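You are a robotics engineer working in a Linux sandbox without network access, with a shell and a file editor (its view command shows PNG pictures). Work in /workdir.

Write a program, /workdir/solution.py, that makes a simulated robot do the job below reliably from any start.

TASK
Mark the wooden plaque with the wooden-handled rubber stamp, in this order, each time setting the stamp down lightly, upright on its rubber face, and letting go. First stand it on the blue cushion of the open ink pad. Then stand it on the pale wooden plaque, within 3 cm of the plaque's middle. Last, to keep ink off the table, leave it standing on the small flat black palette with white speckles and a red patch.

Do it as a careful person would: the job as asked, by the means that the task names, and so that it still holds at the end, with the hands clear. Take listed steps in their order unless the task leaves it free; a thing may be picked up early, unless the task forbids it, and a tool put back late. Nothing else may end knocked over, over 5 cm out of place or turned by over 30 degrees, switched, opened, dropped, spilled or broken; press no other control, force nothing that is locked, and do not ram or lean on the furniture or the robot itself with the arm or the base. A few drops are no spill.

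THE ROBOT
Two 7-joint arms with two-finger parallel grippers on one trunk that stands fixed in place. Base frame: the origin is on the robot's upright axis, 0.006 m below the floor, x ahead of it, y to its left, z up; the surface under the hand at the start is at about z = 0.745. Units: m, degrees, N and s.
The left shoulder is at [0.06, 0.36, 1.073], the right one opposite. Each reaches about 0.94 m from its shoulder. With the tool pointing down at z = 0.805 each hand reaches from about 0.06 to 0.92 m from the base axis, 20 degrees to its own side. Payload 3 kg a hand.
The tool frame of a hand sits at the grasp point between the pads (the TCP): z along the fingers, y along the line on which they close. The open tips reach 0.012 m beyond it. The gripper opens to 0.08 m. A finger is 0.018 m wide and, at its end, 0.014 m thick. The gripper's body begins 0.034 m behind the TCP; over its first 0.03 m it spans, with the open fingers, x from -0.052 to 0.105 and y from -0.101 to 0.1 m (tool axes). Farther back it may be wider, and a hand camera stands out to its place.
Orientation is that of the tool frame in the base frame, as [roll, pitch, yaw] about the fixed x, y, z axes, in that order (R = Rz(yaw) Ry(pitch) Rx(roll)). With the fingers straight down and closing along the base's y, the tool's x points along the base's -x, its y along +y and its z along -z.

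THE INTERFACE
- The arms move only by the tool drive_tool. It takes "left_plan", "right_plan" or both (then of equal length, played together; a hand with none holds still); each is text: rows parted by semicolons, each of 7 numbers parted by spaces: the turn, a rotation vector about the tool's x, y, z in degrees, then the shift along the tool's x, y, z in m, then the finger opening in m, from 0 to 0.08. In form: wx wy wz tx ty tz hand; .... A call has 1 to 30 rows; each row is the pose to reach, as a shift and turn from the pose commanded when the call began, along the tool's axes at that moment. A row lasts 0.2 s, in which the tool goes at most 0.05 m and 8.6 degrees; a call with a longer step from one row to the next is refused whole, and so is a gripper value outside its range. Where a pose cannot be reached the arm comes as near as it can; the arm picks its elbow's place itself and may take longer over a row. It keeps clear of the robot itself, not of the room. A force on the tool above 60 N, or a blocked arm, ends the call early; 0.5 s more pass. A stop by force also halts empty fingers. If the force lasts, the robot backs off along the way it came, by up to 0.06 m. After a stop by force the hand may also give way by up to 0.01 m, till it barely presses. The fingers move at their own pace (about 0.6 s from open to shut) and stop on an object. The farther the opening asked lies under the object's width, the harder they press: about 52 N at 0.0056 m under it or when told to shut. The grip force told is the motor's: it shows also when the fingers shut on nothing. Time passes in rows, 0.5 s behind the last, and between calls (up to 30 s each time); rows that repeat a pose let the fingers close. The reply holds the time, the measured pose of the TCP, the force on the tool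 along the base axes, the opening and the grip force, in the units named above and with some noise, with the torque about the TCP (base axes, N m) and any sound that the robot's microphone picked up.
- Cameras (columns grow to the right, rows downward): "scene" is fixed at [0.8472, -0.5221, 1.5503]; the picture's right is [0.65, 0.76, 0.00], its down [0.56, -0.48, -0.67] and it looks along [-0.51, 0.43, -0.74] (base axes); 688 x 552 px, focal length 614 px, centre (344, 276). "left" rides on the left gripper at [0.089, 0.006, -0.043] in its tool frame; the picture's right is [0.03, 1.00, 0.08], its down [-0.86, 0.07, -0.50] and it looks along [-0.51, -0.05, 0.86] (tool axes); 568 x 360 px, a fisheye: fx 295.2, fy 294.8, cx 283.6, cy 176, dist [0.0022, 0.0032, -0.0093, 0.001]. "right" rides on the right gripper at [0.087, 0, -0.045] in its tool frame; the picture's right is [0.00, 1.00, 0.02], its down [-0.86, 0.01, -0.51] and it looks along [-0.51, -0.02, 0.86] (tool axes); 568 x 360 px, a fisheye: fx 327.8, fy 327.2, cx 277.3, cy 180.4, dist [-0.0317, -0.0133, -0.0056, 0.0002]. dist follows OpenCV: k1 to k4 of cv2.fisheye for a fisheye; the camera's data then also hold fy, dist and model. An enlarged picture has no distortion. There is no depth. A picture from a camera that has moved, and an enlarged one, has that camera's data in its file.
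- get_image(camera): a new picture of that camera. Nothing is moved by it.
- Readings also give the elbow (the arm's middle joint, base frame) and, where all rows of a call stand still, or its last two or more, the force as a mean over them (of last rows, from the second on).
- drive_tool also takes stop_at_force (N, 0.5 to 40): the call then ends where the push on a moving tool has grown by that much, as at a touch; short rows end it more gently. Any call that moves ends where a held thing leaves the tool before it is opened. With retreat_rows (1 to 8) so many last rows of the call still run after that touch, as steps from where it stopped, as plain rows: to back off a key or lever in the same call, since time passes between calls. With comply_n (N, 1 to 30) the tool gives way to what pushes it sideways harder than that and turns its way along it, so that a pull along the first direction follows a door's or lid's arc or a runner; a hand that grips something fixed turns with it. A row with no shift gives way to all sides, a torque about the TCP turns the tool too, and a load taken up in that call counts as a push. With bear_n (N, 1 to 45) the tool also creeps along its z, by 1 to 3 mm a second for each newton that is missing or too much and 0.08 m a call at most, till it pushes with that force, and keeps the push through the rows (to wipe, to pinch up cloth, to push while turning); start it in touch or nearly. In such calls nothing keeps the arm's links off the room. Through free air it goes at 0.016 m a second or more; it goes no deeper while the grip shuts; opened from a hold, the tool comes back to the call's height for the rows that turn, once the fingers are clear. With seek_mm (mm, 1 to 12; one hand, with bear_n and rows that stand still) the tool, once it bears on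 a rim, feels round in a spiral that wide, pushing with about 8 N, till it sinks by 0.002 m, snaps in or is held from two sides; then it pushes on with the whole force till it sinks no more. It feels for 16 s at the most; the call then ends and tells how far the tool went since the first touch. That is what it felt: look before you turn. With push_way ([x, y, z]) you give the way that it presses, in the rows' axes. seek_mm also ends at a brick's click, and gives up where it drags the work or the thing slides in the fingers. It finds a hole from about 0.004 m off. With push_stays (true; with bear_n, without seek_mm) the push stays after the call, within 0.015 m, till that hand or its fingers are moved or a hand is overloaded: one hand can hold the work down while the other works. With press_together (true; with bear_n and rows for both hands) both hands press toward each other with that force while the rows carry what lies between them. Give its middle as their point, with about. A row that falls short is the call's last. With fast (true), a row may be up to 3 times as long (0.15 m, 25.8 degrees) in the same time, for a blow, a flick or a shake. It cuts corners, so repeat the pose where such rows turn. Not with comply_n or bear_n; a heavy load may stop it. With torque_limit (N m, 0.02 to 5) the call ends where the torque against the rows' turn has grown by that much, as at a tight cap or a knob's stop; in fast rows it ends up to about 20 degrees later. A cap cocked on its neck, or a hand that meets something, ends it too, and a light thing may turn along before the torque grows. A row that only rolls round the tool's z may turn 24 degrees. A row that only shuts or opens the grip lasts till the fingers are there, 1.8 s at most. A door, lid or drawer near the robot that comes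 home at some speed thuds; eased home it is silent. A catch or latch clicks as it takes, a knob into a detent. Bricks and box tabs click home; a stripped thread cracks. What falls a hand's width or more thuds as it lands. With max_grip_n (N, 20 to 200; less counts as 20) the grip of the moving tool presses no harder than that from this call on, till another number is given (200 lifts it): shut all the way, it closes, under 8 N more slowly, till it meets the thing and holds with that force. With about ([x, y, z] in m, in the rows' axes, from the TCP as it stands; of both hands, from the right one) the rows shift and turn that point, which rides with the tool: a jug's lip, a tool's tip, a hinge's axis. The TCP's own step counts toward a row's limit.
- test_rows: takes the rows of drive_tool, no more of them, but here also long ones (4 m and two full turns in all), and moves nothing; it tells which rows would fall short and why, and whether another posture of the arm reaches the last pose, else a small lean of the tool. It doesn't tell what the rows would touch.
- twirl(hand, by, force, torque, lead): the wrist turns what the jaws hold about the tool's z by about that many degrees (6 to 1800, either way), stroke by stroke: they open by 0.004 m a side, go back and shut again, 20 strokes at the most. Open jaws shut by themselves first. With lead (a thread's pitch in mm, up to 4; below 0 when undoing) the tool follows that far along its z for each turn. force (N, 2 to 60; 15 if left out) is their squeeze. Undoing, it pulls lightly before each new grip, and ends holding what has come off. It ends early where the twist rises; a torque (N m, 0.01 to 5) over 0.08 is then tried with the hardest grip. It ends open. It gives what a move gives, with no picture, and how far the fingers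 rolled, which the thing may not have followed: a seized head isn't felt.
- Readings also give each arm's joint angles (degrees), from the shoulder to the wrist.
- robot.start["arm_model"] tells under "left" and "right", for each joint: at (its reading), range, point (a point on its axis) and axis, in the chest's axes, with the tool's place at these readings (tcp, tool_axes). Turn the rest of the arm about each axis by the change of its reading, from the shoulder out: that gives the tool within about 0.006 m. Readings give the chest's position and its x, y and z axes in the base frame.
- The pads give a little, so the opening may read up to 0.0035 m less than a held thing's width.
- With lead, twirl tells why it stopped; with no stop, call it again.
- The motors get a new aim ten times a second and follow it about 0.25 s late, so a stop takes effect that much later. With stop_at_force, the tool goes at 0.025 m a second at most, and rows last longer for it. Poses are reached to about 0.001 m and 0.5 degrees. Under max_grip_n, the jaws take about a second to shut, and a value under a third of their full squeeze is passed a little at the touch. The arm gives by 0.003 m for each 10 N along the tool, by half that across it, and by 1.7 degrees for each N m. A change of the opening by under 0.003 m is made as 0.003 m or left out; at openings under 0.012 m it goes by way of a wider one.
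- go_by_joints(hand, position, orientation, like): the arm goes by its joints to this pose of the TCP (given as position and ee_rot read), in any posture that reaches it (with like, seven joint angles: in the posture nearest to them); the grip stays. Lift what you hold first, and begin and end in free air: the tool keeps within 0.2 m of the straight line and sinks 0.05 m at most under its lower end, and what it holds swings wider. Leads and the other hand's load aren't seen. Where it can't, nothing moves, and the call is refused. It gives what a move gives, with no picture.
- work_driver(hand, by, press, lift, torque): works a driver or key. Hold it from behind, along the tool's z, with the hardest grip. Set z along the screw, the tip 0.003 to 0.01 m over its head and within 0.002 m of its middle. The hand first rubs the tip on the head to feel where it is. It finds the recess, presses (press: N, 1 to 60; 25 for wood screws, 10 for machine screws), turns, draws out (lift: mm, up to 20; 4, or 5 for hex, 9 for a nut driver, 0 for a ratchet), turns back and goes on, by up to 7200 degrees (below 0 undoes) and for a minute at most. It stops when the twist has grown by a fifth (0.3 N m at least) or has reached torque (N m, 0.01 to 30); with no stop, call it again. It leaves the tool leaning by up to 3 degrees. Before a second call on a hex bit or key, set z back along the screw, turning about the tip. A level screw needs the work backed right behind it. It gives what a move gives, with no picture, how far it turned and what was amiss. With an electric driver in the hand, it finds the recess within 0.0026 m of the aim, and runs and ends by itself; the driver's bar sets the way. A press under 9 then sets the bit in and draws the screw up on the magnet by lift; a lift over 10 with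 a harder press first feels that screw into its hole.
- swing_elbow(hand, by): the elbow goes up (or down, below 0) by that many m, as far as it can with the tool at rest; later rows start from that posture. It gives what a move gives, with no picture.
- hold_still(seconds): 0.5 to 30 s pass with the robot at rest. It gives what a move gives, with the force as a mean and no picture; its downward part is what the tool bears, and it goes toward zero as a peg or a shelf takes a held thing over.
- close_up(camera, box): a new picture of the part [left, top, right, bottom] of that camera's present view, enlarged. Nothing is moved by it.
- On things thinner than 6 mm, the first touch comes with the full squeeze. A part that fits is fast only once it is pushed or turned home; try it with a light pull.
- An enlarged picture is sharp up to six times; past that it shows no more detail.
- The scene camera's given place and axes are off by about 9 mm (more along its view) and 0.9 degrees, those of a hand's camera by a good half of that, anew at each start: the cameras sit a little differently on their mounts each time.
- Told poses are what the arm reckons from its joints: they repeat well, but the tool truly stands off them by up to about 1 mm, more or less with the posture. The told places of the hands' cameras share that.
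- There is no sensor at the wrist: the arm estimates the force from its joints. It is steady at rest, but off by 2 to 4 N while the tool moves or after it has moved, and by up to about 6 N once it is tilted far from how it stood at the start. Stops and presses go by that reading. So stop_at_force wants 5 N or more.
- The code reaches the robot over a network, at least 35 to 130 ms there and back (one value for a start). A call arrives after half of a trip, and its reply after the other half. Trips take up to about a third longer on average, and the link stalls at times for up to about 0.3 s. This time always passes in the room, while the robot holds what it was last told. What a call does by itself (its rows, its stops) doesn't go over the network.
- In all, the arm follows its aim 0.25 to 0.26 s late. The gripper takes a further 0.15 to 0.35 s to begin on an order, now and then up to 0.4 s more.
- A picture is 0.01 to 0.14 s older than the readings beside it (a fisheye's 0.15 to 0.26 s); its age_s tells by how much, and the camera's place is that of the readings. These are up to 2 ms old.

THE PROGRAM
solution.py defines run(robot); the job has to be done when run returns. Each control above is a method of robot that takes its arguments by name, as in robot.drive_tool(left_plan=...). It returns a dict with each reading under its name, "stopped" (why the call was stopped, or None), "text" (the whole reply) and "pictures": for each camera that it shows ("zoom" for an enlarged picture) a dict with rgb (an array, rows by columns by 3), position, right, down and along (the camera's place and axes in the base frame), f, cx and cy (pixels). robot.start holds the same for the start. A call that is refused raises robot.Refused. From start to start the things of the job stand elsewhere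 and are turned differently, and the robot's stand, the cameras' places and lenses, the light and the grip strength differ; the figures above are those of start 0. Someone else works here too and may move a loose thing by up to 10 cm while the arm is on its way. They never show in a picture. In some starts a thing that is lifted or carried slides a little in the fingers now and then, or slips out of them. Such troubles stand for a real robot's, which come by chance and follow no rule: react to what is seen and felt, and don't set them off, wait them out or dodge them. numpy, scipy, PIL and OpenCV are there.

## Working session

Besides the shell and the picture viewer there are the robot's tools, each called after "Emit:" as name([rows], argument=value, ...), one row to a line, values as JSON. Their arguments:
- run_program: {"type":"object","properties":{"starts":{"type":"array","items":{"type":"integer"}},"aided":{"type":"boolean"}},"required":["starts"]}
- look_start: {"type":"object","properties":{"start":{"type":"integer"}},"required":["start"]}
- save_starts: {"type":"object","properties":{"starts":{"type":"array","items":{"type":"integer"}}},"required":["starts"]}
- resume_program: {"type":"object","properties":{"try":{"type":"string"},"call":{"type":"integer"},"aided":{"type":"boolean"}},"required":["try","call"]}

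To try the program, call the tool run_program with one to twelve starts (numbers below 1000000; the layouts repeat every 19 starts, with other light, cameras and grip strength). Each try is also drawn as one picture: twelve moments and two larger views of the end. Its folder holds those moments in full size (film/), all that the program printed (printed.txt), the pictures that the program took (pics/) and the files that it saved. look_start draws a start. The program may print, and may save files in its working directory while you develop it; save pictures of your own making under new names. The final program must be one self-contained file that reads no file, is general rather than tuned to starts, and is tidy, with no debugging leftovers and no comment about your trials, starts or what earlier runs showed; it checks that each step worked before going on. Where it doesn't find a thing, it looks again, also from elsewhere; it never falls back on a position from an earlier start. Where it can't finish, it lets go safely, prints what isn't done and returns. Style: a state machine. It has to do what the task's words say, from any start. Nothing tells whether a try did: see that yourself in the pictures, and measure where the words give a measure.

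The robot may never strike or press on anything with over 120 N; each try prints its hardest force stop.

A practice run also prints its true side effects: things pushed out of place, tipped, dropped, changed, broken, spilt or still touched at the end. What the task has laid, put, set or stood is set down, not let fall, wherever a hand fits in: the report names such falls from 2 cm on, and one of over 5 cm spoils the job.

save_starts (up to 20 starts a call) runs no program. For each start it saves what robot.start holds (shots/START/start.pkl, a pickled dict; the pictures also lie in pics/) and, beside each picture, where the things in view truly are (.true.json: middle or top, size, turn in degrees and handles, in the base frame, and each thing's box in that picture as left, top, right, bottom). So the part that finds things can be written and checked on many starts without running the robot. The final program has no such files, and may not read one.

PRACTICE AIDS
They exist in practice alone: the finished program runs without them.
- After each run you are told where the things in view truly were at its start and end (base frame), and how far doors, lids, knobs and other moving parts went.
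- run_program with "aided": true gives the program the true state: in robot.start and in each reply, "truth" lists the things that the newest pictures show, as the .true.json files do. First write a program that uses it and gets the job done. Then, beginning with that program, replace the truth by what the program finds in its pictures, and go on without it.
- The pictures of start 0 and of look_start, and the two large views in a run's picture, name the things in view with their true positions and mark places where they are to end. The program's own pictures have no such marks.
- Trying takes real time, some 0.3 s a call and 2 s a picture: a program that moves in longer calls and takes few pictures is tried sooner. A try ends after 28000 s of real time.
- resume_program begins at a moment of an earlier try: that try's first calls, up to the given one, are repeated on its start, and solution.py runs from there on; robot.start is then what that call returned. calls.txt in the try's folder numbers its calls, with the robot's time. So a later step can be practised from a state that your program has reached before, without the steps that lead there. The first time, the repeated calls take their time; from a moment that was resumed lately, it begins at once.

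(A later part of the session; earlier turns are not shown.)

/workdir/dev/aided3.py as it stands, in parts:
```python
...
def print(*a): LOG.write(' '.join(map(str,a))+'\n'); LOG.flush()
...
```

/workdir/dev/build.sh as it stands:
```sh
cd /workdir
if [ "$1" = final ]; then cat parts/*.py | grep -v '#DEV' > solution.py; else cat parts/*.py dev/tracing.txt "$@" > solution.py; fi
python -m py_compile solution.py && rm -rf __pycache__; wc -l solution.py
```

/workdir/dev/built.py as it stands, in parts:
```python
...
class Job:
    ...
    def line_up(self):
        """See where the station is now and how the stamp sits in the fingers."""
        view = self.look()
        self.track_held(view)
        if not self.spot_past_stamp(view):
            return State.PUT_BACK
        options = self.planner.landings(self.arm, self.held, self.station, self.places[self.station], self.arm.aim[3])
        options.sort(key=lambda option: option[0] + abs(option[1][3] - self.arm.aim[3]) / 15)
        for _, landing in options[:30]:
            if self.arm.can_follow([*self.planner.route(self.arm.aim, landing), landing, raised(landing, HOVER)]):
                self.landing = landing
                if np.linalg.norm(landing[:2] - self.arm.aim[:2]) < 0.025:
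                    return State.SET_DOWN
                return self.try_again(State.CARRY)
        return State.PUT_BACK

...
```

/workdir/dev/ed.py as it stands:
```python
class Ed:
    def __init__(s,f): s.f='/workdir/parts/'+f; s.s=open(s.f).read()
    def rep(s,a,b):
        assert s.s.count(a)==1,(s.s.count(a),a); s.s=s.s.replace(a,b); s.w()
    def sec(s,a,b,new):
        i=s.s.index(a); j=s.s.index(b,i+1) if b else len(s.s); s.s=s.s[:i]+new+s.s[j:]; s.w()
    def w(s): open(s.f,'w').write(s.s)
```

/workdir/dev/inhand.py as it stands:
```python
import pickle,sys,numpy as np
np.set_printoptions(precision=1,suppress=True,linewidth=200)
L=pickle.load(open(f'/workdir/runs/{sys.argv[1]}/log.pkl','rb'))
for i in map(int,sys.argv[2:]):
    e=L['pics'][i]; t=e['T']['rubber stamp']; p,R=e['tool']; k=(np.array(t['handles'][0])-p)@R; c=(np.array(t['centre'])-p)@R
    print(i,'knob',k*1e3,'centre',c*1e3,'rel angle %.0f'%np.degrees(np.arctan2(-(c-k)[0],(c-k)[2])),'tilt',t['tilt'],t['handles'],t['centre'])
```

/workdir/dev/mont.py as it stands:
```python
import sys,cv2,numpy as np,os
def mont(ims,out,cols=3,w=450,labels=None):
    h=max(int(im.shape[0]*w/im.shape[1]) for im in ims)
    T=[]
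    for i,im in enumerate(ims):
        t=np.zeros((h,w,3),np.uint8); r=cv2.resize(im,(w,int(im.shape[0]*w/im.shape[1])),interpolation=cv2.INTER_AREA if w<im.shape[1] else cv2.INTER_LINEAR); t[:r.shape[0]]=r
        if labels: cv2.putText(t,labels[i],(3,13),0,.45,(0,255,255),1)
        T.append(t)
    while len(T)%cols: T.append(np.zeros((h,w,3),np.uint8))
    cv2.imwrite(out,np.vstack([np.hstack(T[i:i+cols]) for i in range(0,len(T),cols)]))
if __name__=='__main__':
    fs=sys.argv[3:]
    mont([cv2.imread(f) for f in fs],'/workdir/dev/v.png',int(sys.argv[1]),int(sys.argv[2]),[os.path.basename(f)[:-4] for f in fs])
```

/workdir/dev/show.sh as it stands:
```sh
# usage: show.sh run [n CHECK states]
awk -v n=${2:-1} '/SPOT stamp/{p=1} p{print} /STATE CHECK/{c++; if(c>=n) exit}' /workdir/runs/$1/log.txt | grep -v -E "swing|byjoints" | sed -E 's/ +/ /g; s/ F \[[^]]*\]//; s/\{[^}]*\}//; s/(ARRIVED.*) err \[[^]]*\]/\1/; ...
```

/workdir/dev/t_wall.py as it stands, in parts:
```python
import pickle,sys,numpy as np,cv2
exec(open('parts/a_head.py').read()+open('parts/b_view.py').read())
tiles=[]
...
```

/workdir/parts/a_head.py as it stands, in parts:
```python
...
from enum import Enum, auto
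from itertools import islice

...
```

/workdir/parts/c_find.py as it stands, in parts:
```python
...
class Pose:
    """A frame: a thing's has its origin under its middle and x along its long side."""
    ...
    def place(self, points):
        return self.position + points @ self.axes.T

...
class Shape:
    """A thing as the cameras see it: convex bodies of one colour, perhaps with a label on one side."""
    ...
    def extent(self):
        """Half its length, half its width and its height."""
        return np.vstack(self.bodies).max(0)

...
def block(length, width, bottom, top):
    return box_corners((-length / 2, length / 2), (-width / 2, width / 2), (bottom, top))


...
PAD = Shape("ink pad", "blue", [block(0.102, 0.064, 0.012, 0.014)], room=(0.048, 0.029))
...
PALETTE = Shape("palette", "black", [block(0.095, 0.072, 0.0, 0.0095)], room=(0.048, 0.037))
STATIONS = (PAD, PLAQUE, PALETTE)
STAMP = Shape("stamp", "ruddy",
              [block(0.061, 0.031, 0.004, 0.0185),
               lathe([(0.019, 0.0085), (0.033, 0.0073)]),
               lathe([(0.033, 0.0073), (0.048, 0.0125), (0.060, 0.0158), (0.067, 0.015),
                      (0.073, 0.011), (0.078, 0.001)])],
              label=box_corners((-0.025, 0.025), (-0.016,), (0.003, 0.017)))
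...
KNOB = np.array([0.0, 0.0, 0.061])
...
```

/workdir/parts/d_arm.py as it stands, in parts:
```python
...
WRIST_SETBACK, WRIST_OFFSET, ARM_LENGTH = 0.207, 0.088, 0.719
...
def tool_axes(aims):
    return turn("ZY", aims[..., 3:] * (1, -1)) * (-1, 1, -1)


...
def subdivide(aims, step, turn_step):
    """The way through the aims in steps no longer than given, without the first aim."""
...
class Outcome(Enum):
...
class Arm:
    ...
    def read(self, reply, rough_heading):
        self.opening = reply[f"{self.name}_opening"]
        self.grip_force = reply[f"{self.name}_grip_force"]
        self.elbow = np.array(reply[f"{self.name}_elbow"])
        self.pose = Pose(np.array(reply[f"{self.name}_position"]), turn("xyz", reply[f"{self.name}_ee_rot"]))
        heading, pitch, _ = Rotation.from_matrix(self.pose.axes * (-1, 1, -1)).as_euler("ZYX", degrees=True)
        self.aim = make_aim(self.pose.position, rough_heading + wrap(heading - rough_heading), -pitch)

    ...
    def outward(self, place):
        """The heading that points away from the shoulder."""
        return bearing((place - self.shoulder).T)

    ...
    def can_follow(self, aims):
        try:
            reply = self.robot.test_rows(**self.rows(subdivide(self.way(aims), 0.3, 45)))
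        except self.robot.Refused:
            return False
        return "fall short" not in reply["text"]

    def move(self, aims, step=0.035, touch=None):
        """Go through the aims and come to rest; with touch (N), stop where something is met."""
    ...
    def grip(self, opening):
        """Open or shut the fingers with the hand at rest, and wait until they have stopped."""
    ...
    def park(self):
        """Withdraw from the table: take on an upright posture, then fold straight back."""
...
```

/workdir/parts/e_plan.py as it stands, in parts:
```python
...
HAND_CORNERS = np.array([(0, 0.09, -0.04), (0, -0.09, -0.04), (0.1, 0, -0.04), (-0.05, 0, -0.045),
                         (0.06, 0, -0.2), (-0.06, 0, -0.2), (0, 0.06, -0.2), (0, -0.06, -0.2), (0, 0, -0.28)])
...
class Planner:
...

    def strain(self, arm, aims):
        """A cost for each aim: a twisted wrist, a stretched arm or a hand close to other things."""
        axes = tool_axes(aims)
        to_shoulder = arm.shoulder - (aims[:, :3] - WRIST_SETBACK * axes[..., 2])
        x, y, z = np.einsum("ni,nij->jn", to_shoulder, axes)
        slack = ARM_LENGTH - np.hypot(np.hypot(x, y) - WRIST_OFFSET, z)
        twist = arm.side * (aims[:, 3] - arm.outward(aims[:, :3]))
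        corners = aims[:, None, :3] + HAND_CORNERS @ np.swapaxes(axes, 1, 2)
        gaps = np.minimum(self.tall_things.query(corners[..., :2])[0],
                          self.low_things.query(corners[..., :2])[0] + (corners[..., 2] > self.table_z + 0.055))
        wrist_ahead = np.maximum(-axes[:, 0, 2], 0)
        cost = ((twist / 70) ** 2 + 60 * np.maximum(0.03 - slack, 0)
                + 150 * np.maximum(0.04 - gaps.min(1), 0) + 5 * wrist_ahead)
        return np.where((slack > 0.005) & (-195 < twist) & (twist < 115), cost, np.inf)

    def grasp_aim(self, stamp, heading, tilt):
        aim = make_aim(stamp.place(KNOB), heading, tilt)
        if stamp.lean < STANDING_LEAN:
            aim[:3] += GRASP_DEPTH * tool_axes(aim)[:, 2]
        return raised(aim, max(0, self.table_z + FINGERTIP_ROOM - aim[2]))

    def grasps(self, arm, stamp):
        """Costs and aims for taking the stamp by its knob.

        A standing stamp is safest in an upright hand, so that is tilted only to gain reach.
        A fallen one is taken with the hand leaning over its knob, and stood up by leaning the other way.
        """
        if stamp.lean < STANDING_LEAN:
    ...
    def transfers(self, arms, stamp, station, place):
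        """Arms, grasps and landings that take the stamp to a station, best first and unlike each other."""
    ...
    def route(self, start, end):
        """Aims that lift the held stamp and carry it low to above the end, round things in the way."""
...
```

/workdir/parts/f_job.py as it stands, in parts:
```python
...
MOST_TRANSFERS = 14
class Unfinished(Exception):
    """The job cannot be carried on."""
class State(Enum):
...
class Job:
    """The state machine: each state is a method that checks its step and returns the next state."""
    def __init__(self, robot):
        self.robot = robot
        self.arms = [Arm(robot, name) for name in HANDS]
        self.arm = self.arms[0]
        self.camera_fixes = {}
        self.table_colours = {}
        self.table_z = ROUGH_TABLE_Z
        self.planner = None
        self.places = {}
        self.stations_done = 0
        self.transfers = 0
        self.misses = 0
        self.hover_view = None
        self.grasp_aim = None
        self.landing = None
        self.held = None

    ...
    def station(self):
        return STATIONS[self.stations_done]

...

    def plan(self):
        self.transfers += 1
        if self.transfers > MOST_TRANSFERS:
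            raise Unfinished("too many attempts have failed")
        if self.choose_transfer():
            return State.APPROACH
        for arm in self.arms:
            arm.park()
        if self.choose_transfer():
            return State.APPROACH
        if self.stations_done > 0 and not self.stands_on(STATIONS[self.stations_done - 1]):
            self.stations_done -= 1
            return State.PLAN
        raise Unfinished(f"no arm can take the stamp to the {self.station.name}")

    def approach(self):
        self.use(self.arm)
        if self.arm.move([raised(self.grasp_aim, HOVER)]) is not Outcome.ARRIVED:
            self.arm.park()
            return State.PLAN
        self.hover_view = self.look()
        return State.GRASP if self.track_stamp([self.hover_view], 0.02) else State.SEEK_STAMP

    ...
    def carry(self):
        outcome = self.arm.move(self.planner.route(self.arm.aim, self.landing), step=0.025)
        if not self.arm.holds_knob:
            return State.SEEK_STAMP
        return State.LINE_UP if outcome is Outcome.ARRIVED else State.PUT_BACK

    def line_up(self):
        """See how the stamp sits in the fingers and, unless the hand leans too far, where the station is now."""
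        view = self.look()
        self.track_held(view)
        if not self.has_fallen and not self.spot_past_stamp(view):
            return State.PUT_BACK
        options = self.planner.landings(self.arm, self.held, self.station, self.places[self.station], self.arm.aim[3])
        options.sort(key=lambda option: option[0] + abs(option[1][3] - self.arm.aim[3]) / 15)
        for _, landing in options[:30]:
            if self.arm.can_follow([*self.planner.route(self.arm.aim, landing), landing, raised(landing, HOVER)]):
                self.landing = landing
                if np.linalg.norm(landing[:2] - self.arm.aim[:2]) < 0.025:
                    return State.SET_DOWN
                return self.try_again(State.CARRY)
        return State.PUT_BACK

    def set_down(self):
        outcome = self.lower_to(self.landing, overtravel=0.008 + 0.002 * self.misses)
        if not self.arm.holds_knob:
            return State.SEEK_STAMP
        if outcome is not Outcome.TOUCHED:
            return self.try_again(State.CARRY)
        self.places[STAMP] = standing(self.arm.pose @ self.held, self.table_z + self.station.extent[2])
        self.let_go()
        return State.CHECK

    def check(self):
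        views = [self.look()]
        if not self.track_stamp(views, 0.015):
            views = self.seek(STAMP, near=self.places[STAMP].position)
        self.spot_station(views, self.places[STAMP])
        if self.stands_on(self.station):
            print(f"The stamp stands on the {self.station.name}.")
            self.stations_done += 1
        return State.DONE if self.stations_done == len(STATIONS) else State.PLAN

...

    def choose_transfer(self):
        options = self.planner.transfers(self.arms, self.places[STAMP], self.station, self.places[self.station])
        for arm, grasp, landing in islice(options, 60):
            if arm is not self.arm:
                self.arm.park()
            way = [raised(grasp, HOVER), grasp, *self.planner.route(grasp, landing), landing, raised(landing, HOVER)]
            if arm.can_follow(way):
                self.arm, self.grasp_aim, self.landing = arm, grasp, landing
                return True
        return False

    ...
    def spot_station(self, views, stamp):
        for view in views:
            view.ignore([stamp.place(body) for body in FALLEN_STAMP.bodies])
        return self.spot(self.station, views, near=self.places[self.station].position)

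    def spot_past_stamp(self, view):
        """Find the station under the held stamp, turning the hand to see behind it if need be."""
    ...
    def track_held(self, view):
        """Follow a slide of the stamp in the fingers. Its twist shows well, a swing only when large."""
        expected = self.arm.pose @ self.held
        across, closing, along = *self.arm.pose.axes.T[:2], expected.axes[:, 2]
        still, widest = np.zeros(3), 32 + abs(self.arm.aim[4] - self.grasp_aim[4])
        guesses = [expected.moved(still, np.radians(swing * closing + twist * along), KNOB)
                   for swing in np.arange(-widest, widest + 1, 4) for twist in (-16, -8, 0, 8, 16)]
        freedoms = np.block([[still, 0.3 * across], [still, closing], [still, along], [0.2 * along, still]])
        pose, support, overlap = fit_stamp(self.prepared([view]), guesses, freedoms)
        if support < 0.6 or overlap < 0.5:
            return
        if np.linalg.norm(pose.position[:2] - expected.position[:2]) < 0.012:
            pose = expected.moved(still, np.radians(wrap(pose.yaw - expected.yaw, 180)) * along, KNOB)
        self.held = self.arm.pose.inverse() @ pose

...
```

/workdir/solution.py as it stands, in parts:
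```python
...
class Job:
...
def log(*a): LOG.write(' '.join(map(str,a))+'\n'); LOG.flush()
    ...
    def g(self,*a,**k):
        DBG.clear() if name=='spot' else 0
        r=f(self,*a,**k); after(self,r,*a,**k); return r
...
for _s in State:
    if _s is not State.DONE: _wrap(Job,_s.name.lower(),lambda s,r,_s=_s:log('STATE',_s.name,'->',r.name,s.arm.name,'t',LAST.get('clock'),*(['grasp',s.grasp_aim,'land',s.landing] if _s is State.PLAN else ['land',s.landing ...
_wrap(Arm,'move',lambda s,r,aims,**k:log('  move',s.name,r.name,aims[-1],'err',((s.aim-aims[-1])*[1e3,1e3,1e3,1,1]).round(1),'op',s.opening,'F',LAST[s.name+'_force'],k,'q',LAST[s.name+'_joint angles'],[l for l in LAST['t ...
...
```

```bash
cd /workdir && python - <<'E'
import sys; sys.path.insert(0,'dev')
from ed import Ed
e=Ed('a_head.py')
e.rep('from itertools import islice','from itertools import combinations, islice')
e=Ed('c_find.py')
e.rep('''STATIONS = (PAD''','''BARE_SPOT = Shape("table", None, [block(0.1, 0.1, 0.0, 0.0)], room=(0.05, 0.05))
STATIONS = (PAD''')
e=Ed('e_plan.py')
e.sec('    def strain(','    def grasp_aim','''    def strain(self, arm, aims):
        """A cost for each aim: an awkward wrist, a stretched arm or a hand close to other things."""
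        places, axes = aims[:, :3], tool_axes(aims)
        wrists = places - WRIST_SETBACK * axes[..., 2]
        x, y, z = np.einsum("ni,nij->jn", arm.shoulder - wrists, axes)
        slack = ARM_LENGTH - np.hypot(np.hypot(x, y) - WRIST_OFFSET, z)
        twist = arm.side * (aims[:, 3] - arm.outward(places))
        bent_back = np.sin(np.radians(aims[:, 4])) * np.cos(np.radians(twist))
        wrist_ahead = wrists[:, 0] - places[:, 0]
        wrist_aside = abs(wrists[:, 1]) - np.maximum(abs(places[:, 1]), 0.3)
        corners = places[:, None] + HAND_CORNERS @ np.swapaxes(axes, 1, 2)
        gaps = np.minimum(self.tall_things.query(corners[..., :2])[0],
                          self.low_things.query(corners[..., :2])[0] + (corners[..., 2] > self.table_z + 0.055))
        penalties = [(twist / 70) ** 2, 60 * (0.03 - slack), 20 * (bent_back - 0.45),
                     25 * wrist_ahead, 60 * (wrist_aside - 0.03), 150 * (0.04 - gaps.min(1))]
        possible = (slack > 0.005) & (-195 < twist) & (twist < 115) & (wrist_aside < 0.12)
        return np.where(possible, np.maximum(penalties, 0).sum(0), np.inf)

    def bare_spot(self, stamp, stations):
        """A place on the table between the stamp and the stations, clear of them and of other things."""
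        ends = [stamp.place(KNOB / 2)[:2]] + [station.position[:2] for station in stations]
        spots = np.vstack([np.linspace(a, b, 15)[2:] for a, b in combinations(ends, 2)])
        room = np.minimum(KDTree(ends[1:]).query(spots)[0], self.low_things.query(spots)[0] + 0.05)
        merit = np.minimum(room, 0.15) - 0.1 * (np.linalg.norm(spots - ends[0], axis=1) + spots[:, 0])
        return Pose(np.append(spots[merit.argmax()], self.table_z), np.eye(3))

''')
e=Ed('f_job.py')
e.rep('''        self.hover_view = None
''','''        self.target = None
        self.hover_view = None
''')
e.sec('    def plan(self):','    def approach','''    def plan(self):
        """Choose the next transfer. A fallen stamp may be stood up on the way; once inked, rather not on the table."""
        self.transfers += 1
        if self.transfers > MOST_TRANSFERS:
            raise Unfinished("too many attempts have failed")
        targets = [self.station]
        if self.has_fallen:
            self.places[BARE_SPOT] = self.planner.bare_spot(self.places[STAMP], [self.places[s] for s in STATIONS])
            targets = [BARE_SPOT, PAD] if self.station is PAD else [self.station, PAD, BARE_SPOT]
        for self.target in targets:
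            if self.choose_transfer():
                return State.APPROACH
        if self.arm.parked:
            raise Unfinished(f"no arm can take the stamp to the {self.station.name}")
        self.arm.park()
        return State.PLAN

''')
e.rep('''        return State.LINE_UP if outcome is Outcome.ARRIVED else State.PUT_BACK
''','''        if outcome is not Outcome.ARRIVED:
            return State.PUT_BACK
        return State.SET_DOWN if self.has_fallen else State.LINE_UP
''')
e.rep('''"""See how the stamp sits in the fingers and, unless the hand leans too far, where the station is now."""''','''"""See how the stamp sits in the fingers and where the station is now."""''')
e.rep('if not self.has_fallen and not self.spot_past_stamp(view):','if not self.spot_past_stamp(view):')
e.rep('self.table_z + self.station.extent[2])','self.table_z + self.target.extent[2])')
e.rep('''        self.spot_station(views, self.places[STAMP])
''','''        if self.target is self.station:
            self.spot_station(views, self.places[STAMP])
''')
e.rep('''        still, widest = np.zeros(3), 32 + abs(self.arm.aim[4] - self.grasp_aim[4])
''','''        still = np.zeros(3)
''')
e.rep('np.arange(-widest, widest + 1, 4)','range(-32, 33, 4)')
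e.rep('''        for self.target in targets:
            if self.choose_transfer():
                return State.APPROACH
''','''        if any(self.choose_transfer(target) for target in targets):
            return State.APPROACH
''')
e.rep('''    def choose_transfer(self):
        options = self.planner.transfers(self.arms, self.places[STAMP], self.station, self.places[self.station])''','''    def choose_transfer(self, target):
        options = self.planner.transfers(self.arms, self.places[STAMP], target, self.places[target])''')
e.rep('self.arm, self.grasp_aim, self.landing = arm, grasp, landing','self.arm, self.target, self.grasp_aim, self.landing = arm, target, grasp, landing')
e.rep('''        targets = [self.station]
''','''        targets, fresh_posture = [self.station], self.arm.parked
''')
e.rep('''        if self.arm.parked:
            raise''','''        if fresh_posture:
            raise''')
s=open('dev/tracing.txt').read().replace("['grasp',s.grasp_aim,","[s.target and s.target.name,'grasp',s.grasp_aim,")
open('dev/tracing.txt','w').write(s)
E
cat > dev/topple.txt <<'E'

_carry=Job.carry; _done=set()
def prepare(job):
    global RNG; RNG=np.random.default_rng(int(job.robot.start['pictures']['scene']['rgb'].sum()))
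def carry(s):
    if s.stations_done in _done: return _carry(s)
    _done.add(s.stations_done)
    r=s.planner.route(s.arm.aim,s.landing); p=np.array(subdivide(r,0.01,360)); a=p[int(len(p)*RNG.uniform(.1,.9))].copy()
    s.arm.move([r[0],a],step=.025)
    for _ in range(12):
        b=a+[0,0,-.012,RNG.uniform(-100,100),RNG.choice([-50,40])]
        if np.isfinite(s.planner.strain(s.arm,b[None])[0]) and s.planner.strain(s.arm,b[None])[0]<4 and s.arm.can_follow([b]): s.arm.move([b]); break
    s.arm.grip(.06); log('TOPPLE',s.arm.aim); return State.SEEK_STAMP
Job.carry=carry
E
sh dev/build.sh dev/topple.txt
```

```text
1260 solution.py
```

Emit:
run_program(starts=[0,1,5,9,12,14], aided=true)

```text
start 0: the program ran to its end; ended at 637 s after 389 calls; force stops 0; side effects: stamp tipped; picture: runs/017_start0/film.png
truly, at the start (base frame, m): rubber stamp middle [0.565, 0.014, 0.784], turned -72.0 degrees; ink pad top [0.417, 0.238, 0.759], turned 45.0 degrees; wooden plaque middle [0.43, -0.385, 0.753], turned -81.0 degrees; black paint palette middle [0.661, -0.019, 0.75], turned -148.0 degrees; embosser lever middle [0.786, 0.277, 0.888], turned to -65.0 degrees (shut -65.0, open 0.0); foiled card token middle [0.655, 0.162, 0.747], turned -104.0 degrees; paint pot middle [0.635, -0.161, 0.765], turned -110.0 degrees; foiled card token middle [0.763, 0.137, 0.747], turned -134.0 degrees; paint brush middle [0.666, -0.278, 0.751], turned -16.0 degrees; water jar middle [0.754, -0.192, 0.788], turned -115.0 degrees; ink pad middle [0.391, 0.264, 0.754], turned 45.0 degrees; yellow bowl middle [0.661, -0.398, 0.765], turned -151.0 degrees; varnish pot middle [0.923, 0.143, 0.768], turned -116.0 degrees; bottle cap middle [0.74, -0.473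, 0.919], turned -127.0 degrees; bead jar middle [0.779, -0.363, 0.793], turned -92.0 degrees; water bottle middle [0.74, -0.473, 0.834], turned -127.0 degrees
truly, at the end (base frame, m): rubber stamp middle [0.59, -0.141, 0.761], turned 178.0 degrees; ink pad top [0.417, 0.238, 0.76], turned 45.0 degrees; wooden plaque middle [0.43, -0.385, 0.753], turned -81.0 degrees; black paint palette middle [0.666, -0.016, 0.75], turned -151.0 degrees; ink pad middle [0.391, 0.264, 0.754], turned 45.0 degrees
truly, parts that move: embosser lever turns from -65 (shut) to 0 (open) degrees: -65 at the start, -65 to -65 on the way, -65 at the end; desk fan vanes turns from 0 (shut) to 180 (open) degrees: 0 at the start, 0 to 0 on the way, 0 at the end; desk fan speed dial turns from 0 (shut) to 120 (open) degrees: 0 at the start, 0 to 0 on the way, 0 at the end; glue gun trigger slides from 0 (shut) to 12 (open) mm: -0 at the start, -0 to -0 on the way, -0 at the end
The stamp stands on the ink pad.
The stamp stands on the plaque.
Not done: standing the stamp on the palette (the stamp cannot be found).

start 1: the program ran to its end; ended at 299 s after 176 calls; force stops 0; side effects: none; picture: runs/017_start1/film.png
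truly, at the start (base frame, m): rubber stamp middle [0.484, -0.087, 0.788], turned -101.0 degrees; ink pad top [0.406, 0.008, 0.763], turned 86.0 degrees; wooden plaque middle [0.411, -0.233, 0.757], turned 161.0 degrees; black paint palette middle [0.648, -0.075, 0.754], turned 38.0 degrees; ink pad middle [0.37, 0.011, 0.757], turned 86.0 degrees; bottle cap middle [0.734, -0.557, 0.923], turned -138.0 degrees; yellow bowl middle [0.567, -0.369, 0.768], turned -37.0 degrees; foiled card token middle [0.6, 0.166, 0.751], turned -62.0 degrees; glue stick cap middle [0.675, -0.614, 0.835], turned -67.0 degrees; bead jar middle [0.711, -0.35, 0.797], turned -67.0 degrees; index card middle [0.572, -0.551, 0.75], its own corners [[0.535, -0.487, 0.75], [0.534, -0.614, 0.75], [0.61, -0.615, 0.75], [0.611, -0.488, 0.75]], 100% lying open; water bottle middle [0.734, -0.557, 0.838], turned -138.0 degrees; paint brush middle [0.627, -0.27, 0.755], turned 0.0 degrees; foiled card token middle [0.717, 0.115, 0.751], turned -74.0 degrees; paint pot middle [0.598, -0.176, 0.769], turned -89.0 degrees; glue stick middle [0.675, -0.614, 0.794], turned -67.0 degrees
truly, at the end (base frame, m): rubber stamp middle [0.648, -0.075, 0.798], turned -45.0 degrees; ink pad top [0.406, 0.008, 0.763], turned 86.0 degrees; wooden plaque middle [0.411, -0.233, 0.757], turned 161.0 degrees; black paint palette middle [0.648, -0.075, 0.754], turned 38.0 degrees; index card middle [0.572, -0.551, 0.75], its own corners [[0.535, -0.487, 0.75], [0.534, -0.614, 0.75], [0.61, -0.615, 0.75], [0.611, -0.488, 0.75]], 100% lying open; yellow bowl middle [0.567, -0.369, 0.768], turned -37.0 degrees
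truly, parts that move: embosser lever turns from -65 (shut) to 0 (open) degrees: -65 at the start, -65 to -65 on the way, -65 at the end; desk fan vanes turns from 0 (shut) to 180 (open) degrees: 0 at the start, 0 to 0 on the way, 0 at the end; desk fan speed dial turns from 0 (shut) to 120 (open) degrees: 0 at the start, 0 to 0 on the way, 0 at the end; glue gun trigger slides from 0 (shut) to 12 (open) mm: -0 at the start, -0 to -0 on the way, -0 at the end; kitchen scale tare button slides from 0 (shut) to 2 (open) mm: -0 at the start, -0 to -0 on the way, -0 at the end
The stamp stands on the ink pad.
The stamp stands on the plaque.
The stamp stands on the palette.

start 5: the program ran to its end; ended at 394 s after 221 calls; force stops 0; side effects: none; picture: runs/017_start5/film.png
truly, at the start (base frame, m): rubber stamp middle [0.618, -0.05, 0.774], turned -101.0 degrees; ink pad top [0.609, 0.294, 0.749], turned -97.0 degrees; wooden plaque middle [0.572, -0.342, 0.743], turned 57.0 degrees; black paint palette middle [0.689, -0.089, 0.74], turned 149.0 degrees; embosser lever middle [0.895, 0.213, 0.878], turned to -65.0 degrees (shut -65.0, open 0.0); ink pad middle [0.645, 0.29, 0.743], turned -97.0 degrees; foiled card token middle [0.72, 0.114, 0.737], turned -153.0 degrees; foiled card token middle [0.794, 0.086, 0.737], turned -80.0 degrees; yellow bowl middle [0.681, -0.428, 0.754], turned -107.0 degrees; paint pot middle [0.767, -0.212, 0.755], turned -132.0 degrees; paint brush middle [0.769, -0.284, 0.74], turned -11.0 degrees; varnish pot middle [0.987, 0.047, 0.757], turned -50.0 degrees
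truly, at the end (base frame, m): rubber stamp middle [0.691, -0.09, 0.783], turned 56.0 degrees; ink pad top [0.609, 0.294, 0.749], turned -97.0 degrees; wooden plaque middle [0.57, -0.345, 0.743], turned 58.0 degrees; black paint palette middle [0.689, -0.089, 0.74], turned 149.0 degrees
truly, parts that move: embosser lever turns from -65 (shut) to 0 (open) degrees: -65 at the start, -65 to -65 on the way, -65 at the end; desk fan speed dial turns from 0 (shut) to 120 (open) degrees: 0 at the start, 0 to 0 on the way, 0 at the end; desk fan vanes turns from 0 (shut) to 180 (open) degrees: 0 at the start, 0 to 0 on the way, 0 at the end; kitchen scale tare button slides from 0 (shut) to 2 (open) mm: -0 at the start, -0 to -0 on the way, -0 at the end
The stamp stands on the ink pad.
The stamp stands on the plaque.
The stamp stands on the palette.

start 9: the program ran to its end; ended at 212 s after 139 calls; force stops 0; side effects: none; picture: runs/017_start9/film.png
truly, at the start (base frame, m): rubber stamp middle [0.318, 0.214, 0.775], turned -76.0 degrees; ink pad top [0.387, 0.372, 0.75], turned -84.0 degrees; wooden plaque middle [0.419, -0.052, 0.744], turned 26.0 degrees; black paint palette middle [0.61, 0.092, 0.74], turned -146.0 degrees; embosser lever middle [0.696, 0.459, 0.879], turned to -65.0 degrees (shut -65.0, open 0.0); paint pot middle [0.657, -0.022, 0.756], turned -64.0 degrees; foiled card token middle [0.574, 0.4, 0.738], turned -109.0 degrees; ink pad middle [0.423, 0.376, 0.744], turned -84.0 degrees; water jar middle [0.777, -0.021, 0.778], turned -48.0 degrees; paint brush middle [0.686, -0.101, 0.741], turned -9.0 degrees; desk fan vanes middle [0.902, 0.161, 1.001], turned to 0.0 degrees (shut 0.0, open 180.0); foiled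 card token middle [0.651, 0.333, 0.738], turned -107.0 degrees; yellow bowl middle [0.618, -0.2, 0.756], turned -83.0 degrees; bead jar middle [0.783, -0.227, 0.783], turned -86.0 degrees; varnish pot middle [0.748, 0.384, 0.758], turned -137.0 degrees; desk fan speed dial middle [0.874, 0.158, 0.783], turned to 0.0 degrees (shut 0.0, open 120.0)
truly, at the end (base frame, m): rubber stamp middle [0.375, 0.287, 0.783], turned -101.0 degrees; ink pad top [0.387, 0.372, 0.75], turned -84.0 degrees; wooden plaque middle [0.419, -0.052, 0.744], turned 26.0 degrees; black paint palette middle [0.61, 0.092, 0.74], turned -146.0 degrees; ink pad middle [0.422, 0.376, 0.744], turned -84.0 degrees; embosser lever middle [0.696, 0.459, 0.879], turned to -65.0 degrees (shut -65.0, open 0.0); foiled card token middle [0.574, 0.4, 0.738], turned -109.0 degrees
truly, parts that move: embosser lever turns from -65 (shut) to 0 (open) degrees: -65 at the start, -65 to -65 on the way, -65 at the end; desk fan vanes turns from 0 (shut) to 180 (open) degrees: 0 at the start, 0 to 0 on the way, 0 at the end; desk fan speed dial turns from 0 (shut) to 120 (open) degrees: 0 at the start, 0 to 0 on the way, 0 at the end; glue gun trigger slides from 0 (shut) to 12 (open) mm: -0 at the start, -0 to -0 on the way, -0 at the end
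Not done: standing the stamp on the ink pad, then the plaque, then the palette (the stamp cannot be found).

start 12: the program ran to its end; ended at 336 s after 195 calls; force stops 0; side effects: none; picture: runs/017_start12/film.png
truly, at the start (base frame, m): rubber stamp middle [0.616, -0.093, 0.771], turned -86.0 degrees; ink pad top [0.659, 0.343, 0.746], turned 95.0 degrees; wooden plaque middle [0.551, -0.332, 0.74], turned -83.0 degrees; black paint palette middle [0.773, 0.014, 0.737], turned 80.0 degrees; ink pad middle [0.623, 0.34, 0.74], turned 95.0 degrees; foiled card token middle [0.703, 0.2, 0.734], turned -50.0 degrees; embosser lever middle [0.862, 0.329, 0.875], turned to -65.0 degrees (shut -65.0, open 0.0); paint pot middle [0.733, -0.201, 0.752], turned -32.0 degrees; foiled card token middle [0.883, 0.261, 0.734], turned -106.0 degrees; yellow bowl middle [0.79, -0.348, 0.753], turned -110.0 degrees; bottle cap middle [0.888, -0.447, 0.906], turned -48.0 degrees; index card middle [0.743, -0.496, 0.733], its own corners [[0.7, -0.436, 0.733], [0.711, -0.563, 0.733], [0.787, -0.556, 0.733], [0.776, -0.429, 0.733]], 100% lying open; water bottle middle [0.888, -0.447, 0.821], turned -48.0 degrees; varnish pot middle [0.973, 0.203, 0.755], turned -117.0 degrees; paint brush middle [0.856, -0.231, 0.738], turned 13.0 degrees; bead jar middle [0.904, -0.288, 0.78], turned -55.0 degrees
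truly, at the end (base frame, m): rubber stamp middle [0.774, 0.015, 0.781], turned 177.0 degrees; ink pad top [0.659, 0.343, 0.746], turned 95.0 degrees; wooden plaque middle [0.551, -0.332, 0.74], turned -83.0 degrees; black paint palette middle [0.779, 0.026, 0.737], turned 69.0 degrees
truly, parts that move: embosser lever turns from -65 (shut) to 0 (open) degrees: -65 at the start, -65 to -65 on the way, -65 at the end; desk fan speed dial turns from 0 (shut) to 120 (open) degrees: 0 at the start, 0 to 0 on the way, 0 at the end; kitchen scale tare button slides from 0 (shut) to 2 (open) mm: -0 at the start, -0 to -0 on the way, -0 at the end; desk fan vanes turns from 0 (shut) to 180 (open) degrees: 0 at the start, 0 to 0 on the way, 0 at the end
The stamp stands on the ink pad.
The stamp stands on the plaque.
The stamp stands on the palette.

start 14: the program ran to its end; ended at 433 s after 254 calls; force stops 0; side effects: none; picture: runs/017_start14/film.png
truly, at the start (base frame, m): rubber stamp middle [0.6, 0.052, 0.775], turned -68.0 degrees; ink pad top [0.522, 0.416, 0.75], turned 122.0 degrees; wooden plaque middle [0.439, -0.192, 0.744], turned 97.0 degrees; black paint palette middle [0.671, 0.215, 0.741], turned -150.0 degrees; ink pad middle [0.491, 0.396, 0.744], turned 122.0 degrees; bottle cap middle [0.844, -0.234, 0.91], turned -135.0 degrees; yellow bowl middle [0.728, -0.135, 0.755], turned -41.0 degrees; embosser lever middle [0.779, 0.498, 0.879], turned to -65.0 degrees (shut -65.0, open 0.0); foiled card token middle [0.662, 0.437, 0.738], turned -140.0 degrees; paint brush middle [0.7, -0.026, 0.741], turned 15.0 degrees; paint pot middle [0.695, 0.041, 0.756], turned -73.0 degrees; water bottle middle [0.844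, -0.234, 0.825], turned -135.0 degrees; bead jar middle [0.856, -0.108, 0.784], turned -78.0 degrees; index card middle [0.716, -0.333, 0.736], its own corners [[0.668, -0.276, 0.736], [0.688, -0.402, 0.736], [0.763, -0.39, 0.736], [0.744, -0.264, 0.736]], 100% lying open; foiled card token middle [0.798, 0.414, 0.738], turned -51.0 degrees; water jar middle [0.826, 0.087, 0.779], turned -35.0 degrees
truly, at the end (base frame, m): rubber stamp middle [0.674, 0.216, 0.785], turned -42.0 degrees; ink pad top [0.522, 0.416, 0.75], turned 122.0 degrees; wooden plaque middle [0.439, -0.192, 0.744], turned 97.0 degrees; black paint palette middle [0.671, 0.215, 0.741], turned -150.0 degrees; ink pad middle [0.491, 0.396, 0.744], turned 122.0 degrees
truly, parts that move: embosser lever turns from -65 (shut) to 0 (open) degrees: -65 at the start, -65 to -65 on the way, -65 at the end; glue gun trigger slides from 0 (shut) to 12 (open) mm: -0 at the start, -0 to -0 on the way, -0 at the end; desk fan vanes turns from 0 (shut) to 180 (open) degrees: 0 at the start, 0 to 0 on the way, 0 at the end; desk fan speed dial turns from 0 (shut) to 120 (open) degrees: 0 at the start, 0 to 0 on the way, 0 at the end; kitchen scale tare button slides from 0 (shut) to 2 (open) mm: -0 at the start, -0 to -0 on the way, -0 at the end
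The stamp stands on the ink pad.
The stamp stands on the plaque.
The stamp stands on the palette.
```

```bash
cd /workdir && cat > dev/top.py <<'E'
import sys,glob,re
for f in sorted(glob.glob(f'/workdir/runs/{sys.argv[1]}*/log.txt')):
    print('==',f.split('/')[-2]); out=[]; pic=''
    for l in open(f):
        l=' '.join(l.split())
        if l.startswith('pic'): pic=l[4:]
        elif l.startswith('TOPPLE'): out.append('\n TOPPLE')
        elif l.startswith('SPOT stamp') and out: out.append('{%s | %s %s}'%(pic,l.split()[2],' '.join(l.split('lean')[1].split()[:2])))
        elif l.startswith('STATE PLAN -> APP') and out:
            m=re.match(r'STATE PLAN -> APPROACH (\w+) t \S+ (.*) grasp \[(.*)\] land \[(.*)\]',l); g=[round(float(x)) for x in m[3].split()[3:]+m[4].split()[3:]]
            out.append('%s>%s%s'%(m[1][0].upper(),m[2],g if abs(g[1]-g[3])>5 else ''))
        elif re.search('-> (SEEK|PUT)',l) and 'CARRY' not in l: out.append('!'+l.split()[1])
        elif re.search('BLOCKED|DROPPED|LEANT|REFUSED|Error',l): out.append('!'+re.search('BLOCKED|DROPPED|LEANT|REFUSED|Error',l)[0])
        elif l.startswith('STANDS') and out: out.append('ok' if 'True' in l else 'no(%s)'%l.split('off ')[1])
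        elif l.startswith('END'): out.append('\n '+l)
    print(' '.join(out)[2:])
E
python dev/top.py 017
```

```text
== 017_start0
TOPPLE {14 [0.545, 0.074, 0.761] 178.0 89 | True 87 0.72/0.83} R>table[87, 24, 91, -63] !GRASP {19 [0.486, 0.12, 0.761] 177.0 89 | True 87 0.78/0.94} R>table[88, 24, 91, -63] {25 [0.421, 0.052, 0.784] -179.0 0 | True 0 0.87/0.95} no(186.0 margin -136.6) L>ink pad ok R>plaque 
 TOPPLE {34 [0.385, 0.133, 0.761] -127.0 89 | True 88 0.73/0.97} L>plaque[-36, 24, -175, -63] !BLOCKED !GRASP {38 [0.385, 0.133, 0.761] -127.0 89 | True 94 0.81/0.89} R>plaque[143, -50, 14, 44] !DROPPED {46 [0.335, -0.064, 0.761] 161.0 89 | True 87 0.68/0.78} L>plaque[-109, -48, -15, 39] ok R>palette 
 TOPPLE {54 [0.606, -0.047, 0.761] 173.0 89 | True 87 0.69/0.96} L>palette[-97, 24, -128, -63] !DROPPED {59 [0.59, -0.141, 0.761] 178.0 89 | False 87 0.46/0.80} {69 [0.59, -0.141, 0.761] 178.0 89 | False 87 0.50/0.48} {79 [0.59, -0.141, 0.761] 178.0 89 | False 87 0.58/0.49} {89 [0.59, -0.141, 0.761] 178.0 89 | False 87 0.44/0.78} 
 END done 2 transfers 10 t 637.1 elbows [0.4173, -0.4259]
== 017_start1
TOPPLE {14 [0.41, -0.014, 0.802] -91.0 0 | True 0 0.93/0.98} L>ink pad ok L>plaque 
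 TOPPLE {23 [0.443, -0.235, 0.804] -99.0 0 | True 0 0.85/0.96} R>plaque ok R>palette 
 TOPPLE !BLOCKED !BLOCKED !BLOCKED {32 [0.494, -0.134, 0.788] -21.0 0 | True 0 0.84/0.92} !BLOCKED L>palette ok 
 END done 3 transfers 6 t 298.6 elbows [0.3779, -0.52]
== 017_start12
TOPPLE {14 [0.687, 0.248, 0.771] -117.0 0 | True 0 0.68/0.86} L>ink pad ok L>plaque 
 TOPPLE {23 [0.614, -0.077, 0.771] -84.0 0 | True 0 0.88/0.96} R>plaque ok R>palette 
 TOPPLE {32 [0.736, -0.085, 0.748] 41.0 89 | True 89 0.72/0.95} R>palette[131, 25, 140, -64] !GRASP {37 [0.679, -0.056, 0.748] 41.0 89 | True 93 0.78/0.97} R>palette[-48, -40, 87, 52] {43 [0.774, 0.015, 0.781] 177.0 0 | True 0 0.79/0.97} ok 
 END done 3 transfers 7 t 335.7 elbows [0.5081, -0.4339]
== 017_start14
TOPPLE {14 [0.577, 0.153, 0.752] -25.0 89 | True 86 0.79/0.95} L>table[-115, 24, -89, -62] !APPROACH {18 [0.577, 0.153, 0.752] -25.0 89 | True 86 0.79/0.95} L>table[-115, 24, -89, -62] no(264.2 margin -180.7) L>ink pad ok L>plaque 
 TOPPLE {30 [0.475, -0.093, 0.775] -51.0 0 | True 0 0.89/0.96} R>plaque ok L>palette 
 TOPPLE {39 [0.547, -0.06, 0.752] -146.0 89 | True 85 0.77/0.91} R>palette[-56, -47, 11, 38] no(210.9 margin -166.2) L>palette ok 
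 END done 3 transfers 9 t 432.8 elbows [0.4659, -0.4171]
== 017_start5
TOPPLE {14 [0.607, 0.107, 0.75] -53.0 89 | True 90 0.82/0.97} L>table[37, 25, -92, -65] !GRASP {18 [0.603, 0.031, 0.75] -53.0 89 | True 90 0.85/0.95} R>table[37, 25, 116, -65] no(224.7 margin -203.4) L>ink pad ok R>plaque 
 TOPPLE {30 [0.599, -0.315, 0.79] -34.0 0 | True 0 0.81/0.93} R>plaque ok R>palette 
 TOPPLE {39 [0.662, -0.222, 0.75] 161.0 89 | True 89 0.66/0.90} R>palette[72, -39, -35, 49] {45 [0.691, -0.09, 0.783] 56.0 0 | True 0 0.74/0.96} ok 
 END done 3 transfers 8 t 393.6 elbows [0.4041, -0.4401]
== 017_start9
TOPPLE !BLOCKED !BLOCKED !BLOCKED {14 [0.375, 0.287, 0.783] -101.0 23 | False 0 0.65/0.67} !BLOCKED !BLOCKED !BLOCKED !BLOCKED !BLOCKED {24 [0.375, 0.287, 0.783] -101.0 23 | False 0 0.50/0.44} {34 [0.375, 0.287, 0.783] -101.0 23 | False 0 0.58/0.54} {44 [0.375, 0.287, 0.783] -101.0 23 | False 0 0.68/0.58} 
 END done 0 transfers 1 t 211.9 elbows [0.379, -0.391]
```

```bash
cd /workdir && python dev/inhand.py 017_start0 16 21 40 48 56 | cut -c1-70; python dev/inhand.py 017_start12 34 39| cut -c1-70; python dev/inhand.py 017_start14 20 41| cut -c1-70; python dev/inhand.py 017_start5 15 20 41| cut -c1-70; F='s/ +/ /g; s/ F \[[^]]*\]//; s/\{[^}]*\}//'; grep -h -E "STATE GRASP" runs/017_start{0,12,14,5}/log.txt | awk '{print $4,$NF}' | tr '\n' ';'; echo; grep -A9 "pic 41 " runs/017_start14/log.txt | sed -E "$F" | cut -c1-150;  grep -A3 "pic 15 " runs/017_start5/log.txt | sed -E "$F" | cut -c1-150; grep -h -m2 BLOCKED runs/017_start{0,1,9}/log.txt | sed -E "$F" | cut -c1-330
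```

```text
16 knob [-37.2  62.8  21.7] centre [-57.3  63.1  30.7] rel angle 66 ti
21 knob [3.6 1.9 2.1] centre [-16.5   1.6  11.2] rel angle 66 tilt 89 
40 knob [-2.5  2.3  1.8] centre [11.3  2.4 18.2] rel angle -40 tilt 89
48 knob [-2.4  0.2  2.1] centre [12.2 -0.1 18.7] rel angle -41 tilt 89
56 knob [ 3.5 -4.5  8.4] centre [-15.7  -3.9  17. ] rel angle 66 tilt 
34 knob [-53.5  24.4  27.5] centre [-74.1  24.4  37. ] rel angle 65 ti
39 knob [-1.7 -0.3  1.7] centre [15.8  0.1 16.3] rel angle -50 tilt 89
20 knob [ 0.9 -1.1  2.8] centre [-18.3  -1.3  11.3] rel angle 66 tilt 
41 knob [-3.4 -0.8  1.6] centre [11.2 -0.6 17.5] rel angle -43 tilt 89
15 knob [ 47.6   0.  100.2] centre [ 27.9  -0.6 110.4] rel angle 63 ti
20 knob [ 3.  -1.6 -0.6] centre [-16.7  -2.3   9.7] rel angle 62 tilt 
41 knob [-1.4  0.3  5.3] centre [15.3  0.5 20. ] rel angle -49 tilt 89
CARRY 0.0276;SEEK_STAMP 0.0421;CARRY 0.0299;CARRY 0.0281;CARRY 0.0285;SEEK_STAMP 0.0416;CARRY 0.0294;CARRY 0.0294;CARRY 0.0281;CARRY 0.0299;CARRY 0.0286;CARRY 0.0283;CARRY 0.0281;CARRY 0.0276;CARRY 0.0281;SEEK_STAMP 0.042;CARRY 0.0295;CARRY 0.0285;CARRY 0.03;CARRY 0.0284;CARRY 0.0282;CARRY 0.0285;CARRY 0.0282;CARRY 0.0295;CARRY 0.0281;CARRY 0.0273;SEEK_STAMP 0.042;CARRY 0.0299;CARRY 0.0281;CARRY 0.0273;CARRY 0.0278;CARRY 0.0275;CARRY 0.0302;
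 pic 41 [0.547, -0.06, 0.752] -146.0 89
 TRACK True [ 0.526 -0.026 0.747] yaw -146 lean 85 0.76/0.97
STATE GRASP -> CARRY right t 349.6 op 0.0295
 move right ARRIVED [ 0.668 0.217 0.843 10.765 37.764] err [-0.2 -0.3 0. -0.3 0. ] op 0.0295  q [56.5, 60.9, -17.7, 70.4, -23.3, 22.0, 60.9] 
STATE CARRY -> SET_DOWN right t 356.6
 move right ARRIVED [ 0.668 0.217 0.843 10.765 37.764] err [ 0.5 0.3 -0.5 0.2 -0.1] op 0.0295  q [56.2, 61.0, -17.3, 70.1, -23.3, 21.9, 60.3] 
 move right ARRIVED [ 0.668 0.217 0.815 10.765 37.764] err [-0.5 -0.4 0.3 0.2 -0.1] op 0.0295  q [56.3, 64.2, -17.9, 68.6, -23.3, 20.5, 61.5] 
 move right TOUCHED [ 0.667 0.217 0.8 11. 37.7 ] err [ 0.1 0.6 7.5 -0.1 0.1] op 0.0295  q [56.3, 65.4, -18.0, 67.7, -23.2, 20.2, 61.8] 
 move right ARRIVED [ 0.667 0.217 0.908 10.9 37.8 ] err [ 0.5 -0.8 -0.4 0.1 0. ] op 0.0595  q [56.3, 53.6, -16.4, 73.5, -22.7, 25.4, 57.1] 
STATE SET_DOWN -> CHECK right t 371.2
 pic 15 [0.607, 0.107, 0.75] -53.0 89
 TRACK True [0.638 0.131 0.749] yaw -53 lean 90 0.75/0.96
STATE APPROACH -> GRASP left t 98.5
 move left TOUCHED [ 0.589 0.095 0.752 37.381 25. ] err [-0.3 -0.2 27.3 0.1 0.2] op 0.042  q [62.1, 40.1, -32.3, 122.2, -15.1, 15.6, 89.4] 
 move left BLOCKED [ 0.368 0.147 0.764 -36.13 24.336] err [ 0.8 -0.6 30.1 -0.3 -0.4] op 0.0416  q [29.4, 20.5, 4.5, 168.2, 0.4, -32.6, -3.5] ['left hand out of reach, approached as far as the arm can: row 18 (row 18: joint 6 at its end (1 is at the shoulder); short by 0.005 m and 0.0 degrees)']
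 move right BLOCKED [ 0.481 -0.15 0.949 26.494 0. ] err [ -0.7 -1.1 -15.2 20.3 19.3] op 0.08  q [53.5, 16.3, -39.7, 123.3, -141.2, -32.6, 118.7] ['right hand out of reach, approached as far as the arm can: row 6 (row 6: joint 6, 7 at its end (1 is at the shoulder); short by 0.006 m and 8.0 degrees)']
 move right BLOCKED [ 0.481 -0.15 0.949 -23.506 0. ] err [ -1.3 -1.4 -16.2 68.9 19.3] op 0.08  q [55.7, 16.4, -41.8, 123.8, -140.7, -32.2, 119.8] ['right hand out of reach, approached as far as the arm can: row 1 (row 1: joint 6, 7 at its end (1 is at the shoulder); short by 0.002 m and 5.0 degrees)']
 move left BLOCKED [ 0.405 0.304 0.936 -9.245 0. ] err [-8.7 1.8 -6.4 8.4 8.6] op 0.0798  q [108.8, -6.8, -93.3, 139.7, 163.2, -32.6, -152.3] ['left hand out of reach, approached as far as the arm can: row 2 (row 2: joint 5, 6 at its end (1 is at the shoulder); short by 0.005 m and 5.0 degrees)']
 move left BLOCKED [ 0.405 0.304 0.936 -59.245 0. ] err [-7. 2. -5. 52.1 8.6] op 0.0798  q [107.6, -7.7, -92.8, 139.4, 163.5, -32.7, -159.5] ['left hand out of reach, approached as far as the arm can: row 2 (row 2: joint 5, 6 at its end (1 is at the shoulder); short by 0.001 m and 7.0 degrees)']
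```

```bash
cd /workdir && F='s/ +/ /g; s/\{[^}]*\}//; s/ q \[[^]]*\]//'; grep -h -B1 -A1 "pic 16 " runs/017_start{0,5}/log.txt | sed -E "$F" | cut -c1-200; grep -B1 -A1 "pic 34 " runs/017_start12/log.txt | sed -E "$F" | cut -c1-200; grep -A4 "pic 42 " runs/017_start14/log.txt | sed -E "$F" | cut -c1-150; python dev/inhand.py 017_start0 15; python dev/inhand.py 017_start12 33; P() { ls runs/$1/pics/*.png | grep -v /000_ | sed -n "$(($2+1))p"; }; python dev/mont.py 3 400 $(P 017_start5 15) $(P 017_start5 16) $(P 017_start0 15) $(P 017_start0 16) $(P 017_start0 57) $(P 017_start9 12)
```

```text
 move right ARRIVED [ 0.545 0.052 0.766 86.816 24.106] err [-0. -0.5 -0.2 0.1 -0. ] op 0.0421 F [4.1, 2.4, 0.9]  
 pic 16 [0.486, 0.12, 0.761] 177.0 89
 TRACK False [0.548 0.113 0.762] yaw 178 lean 87 0.01/0.63
--
 move left ARRIVED [ 0.59 0.095 0.934 -26.591 0. ] err [-0.2 0.4 0.2 0.3 -0.3] op 0.08 F [-1.6, 1.1, 0.4]  
 pic 16 [0.603, 0.031, 0.75] -53.0 89
 move left ARRIVED [ 0.59 0.095 0.934 -76.591 0. ] err [-0.3 0.4 0.1 -0. -0. ] op 0.08 F [0.1, 1.1, 1.2]  
 move right ARRIVED [ 0.752 -0.102 0.751 131.429 24.587] err [-0.5 0.1 -0.2 -0.2 0.2] op 0.042 F [-0.2, 1.9, -0.5]  
 pic 34 [0.679, -0.056, 0.748] 41.0 89
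 TRACK False [ 0.712 -0.056 0.747] yaw 41 lean 89 0.22/0.72
 pic 42 [0.668, 0.216, 0.785] -78.0 0
 TRACK True [0.666 0.218 0.747] yaw -78 lean 0 0.91/1.00
 SPOT palette True 1 [0.715 0.013 0.737] yaw 134 lean 0 0.35/0.79
 STANDS palette False off 210.9 margin -166.2
STATE CHECK -> PLAN right t 371.2
15 knob [ 50.3  -1.5 104.3] centre [ 30.3  -1.4 113.4] rel angle 66 tilt 89 [[0.544, 0.052, 0.761]] [0.545, 0.074, 0.761]
33 knob [ 43.6   0.6 103. ] centre [ 23.6  -0.1 112.1] rel angle 66 tilt 89 [[0.75, -0.102, 0.748]] [0.736, -0.085, 0.748]
```

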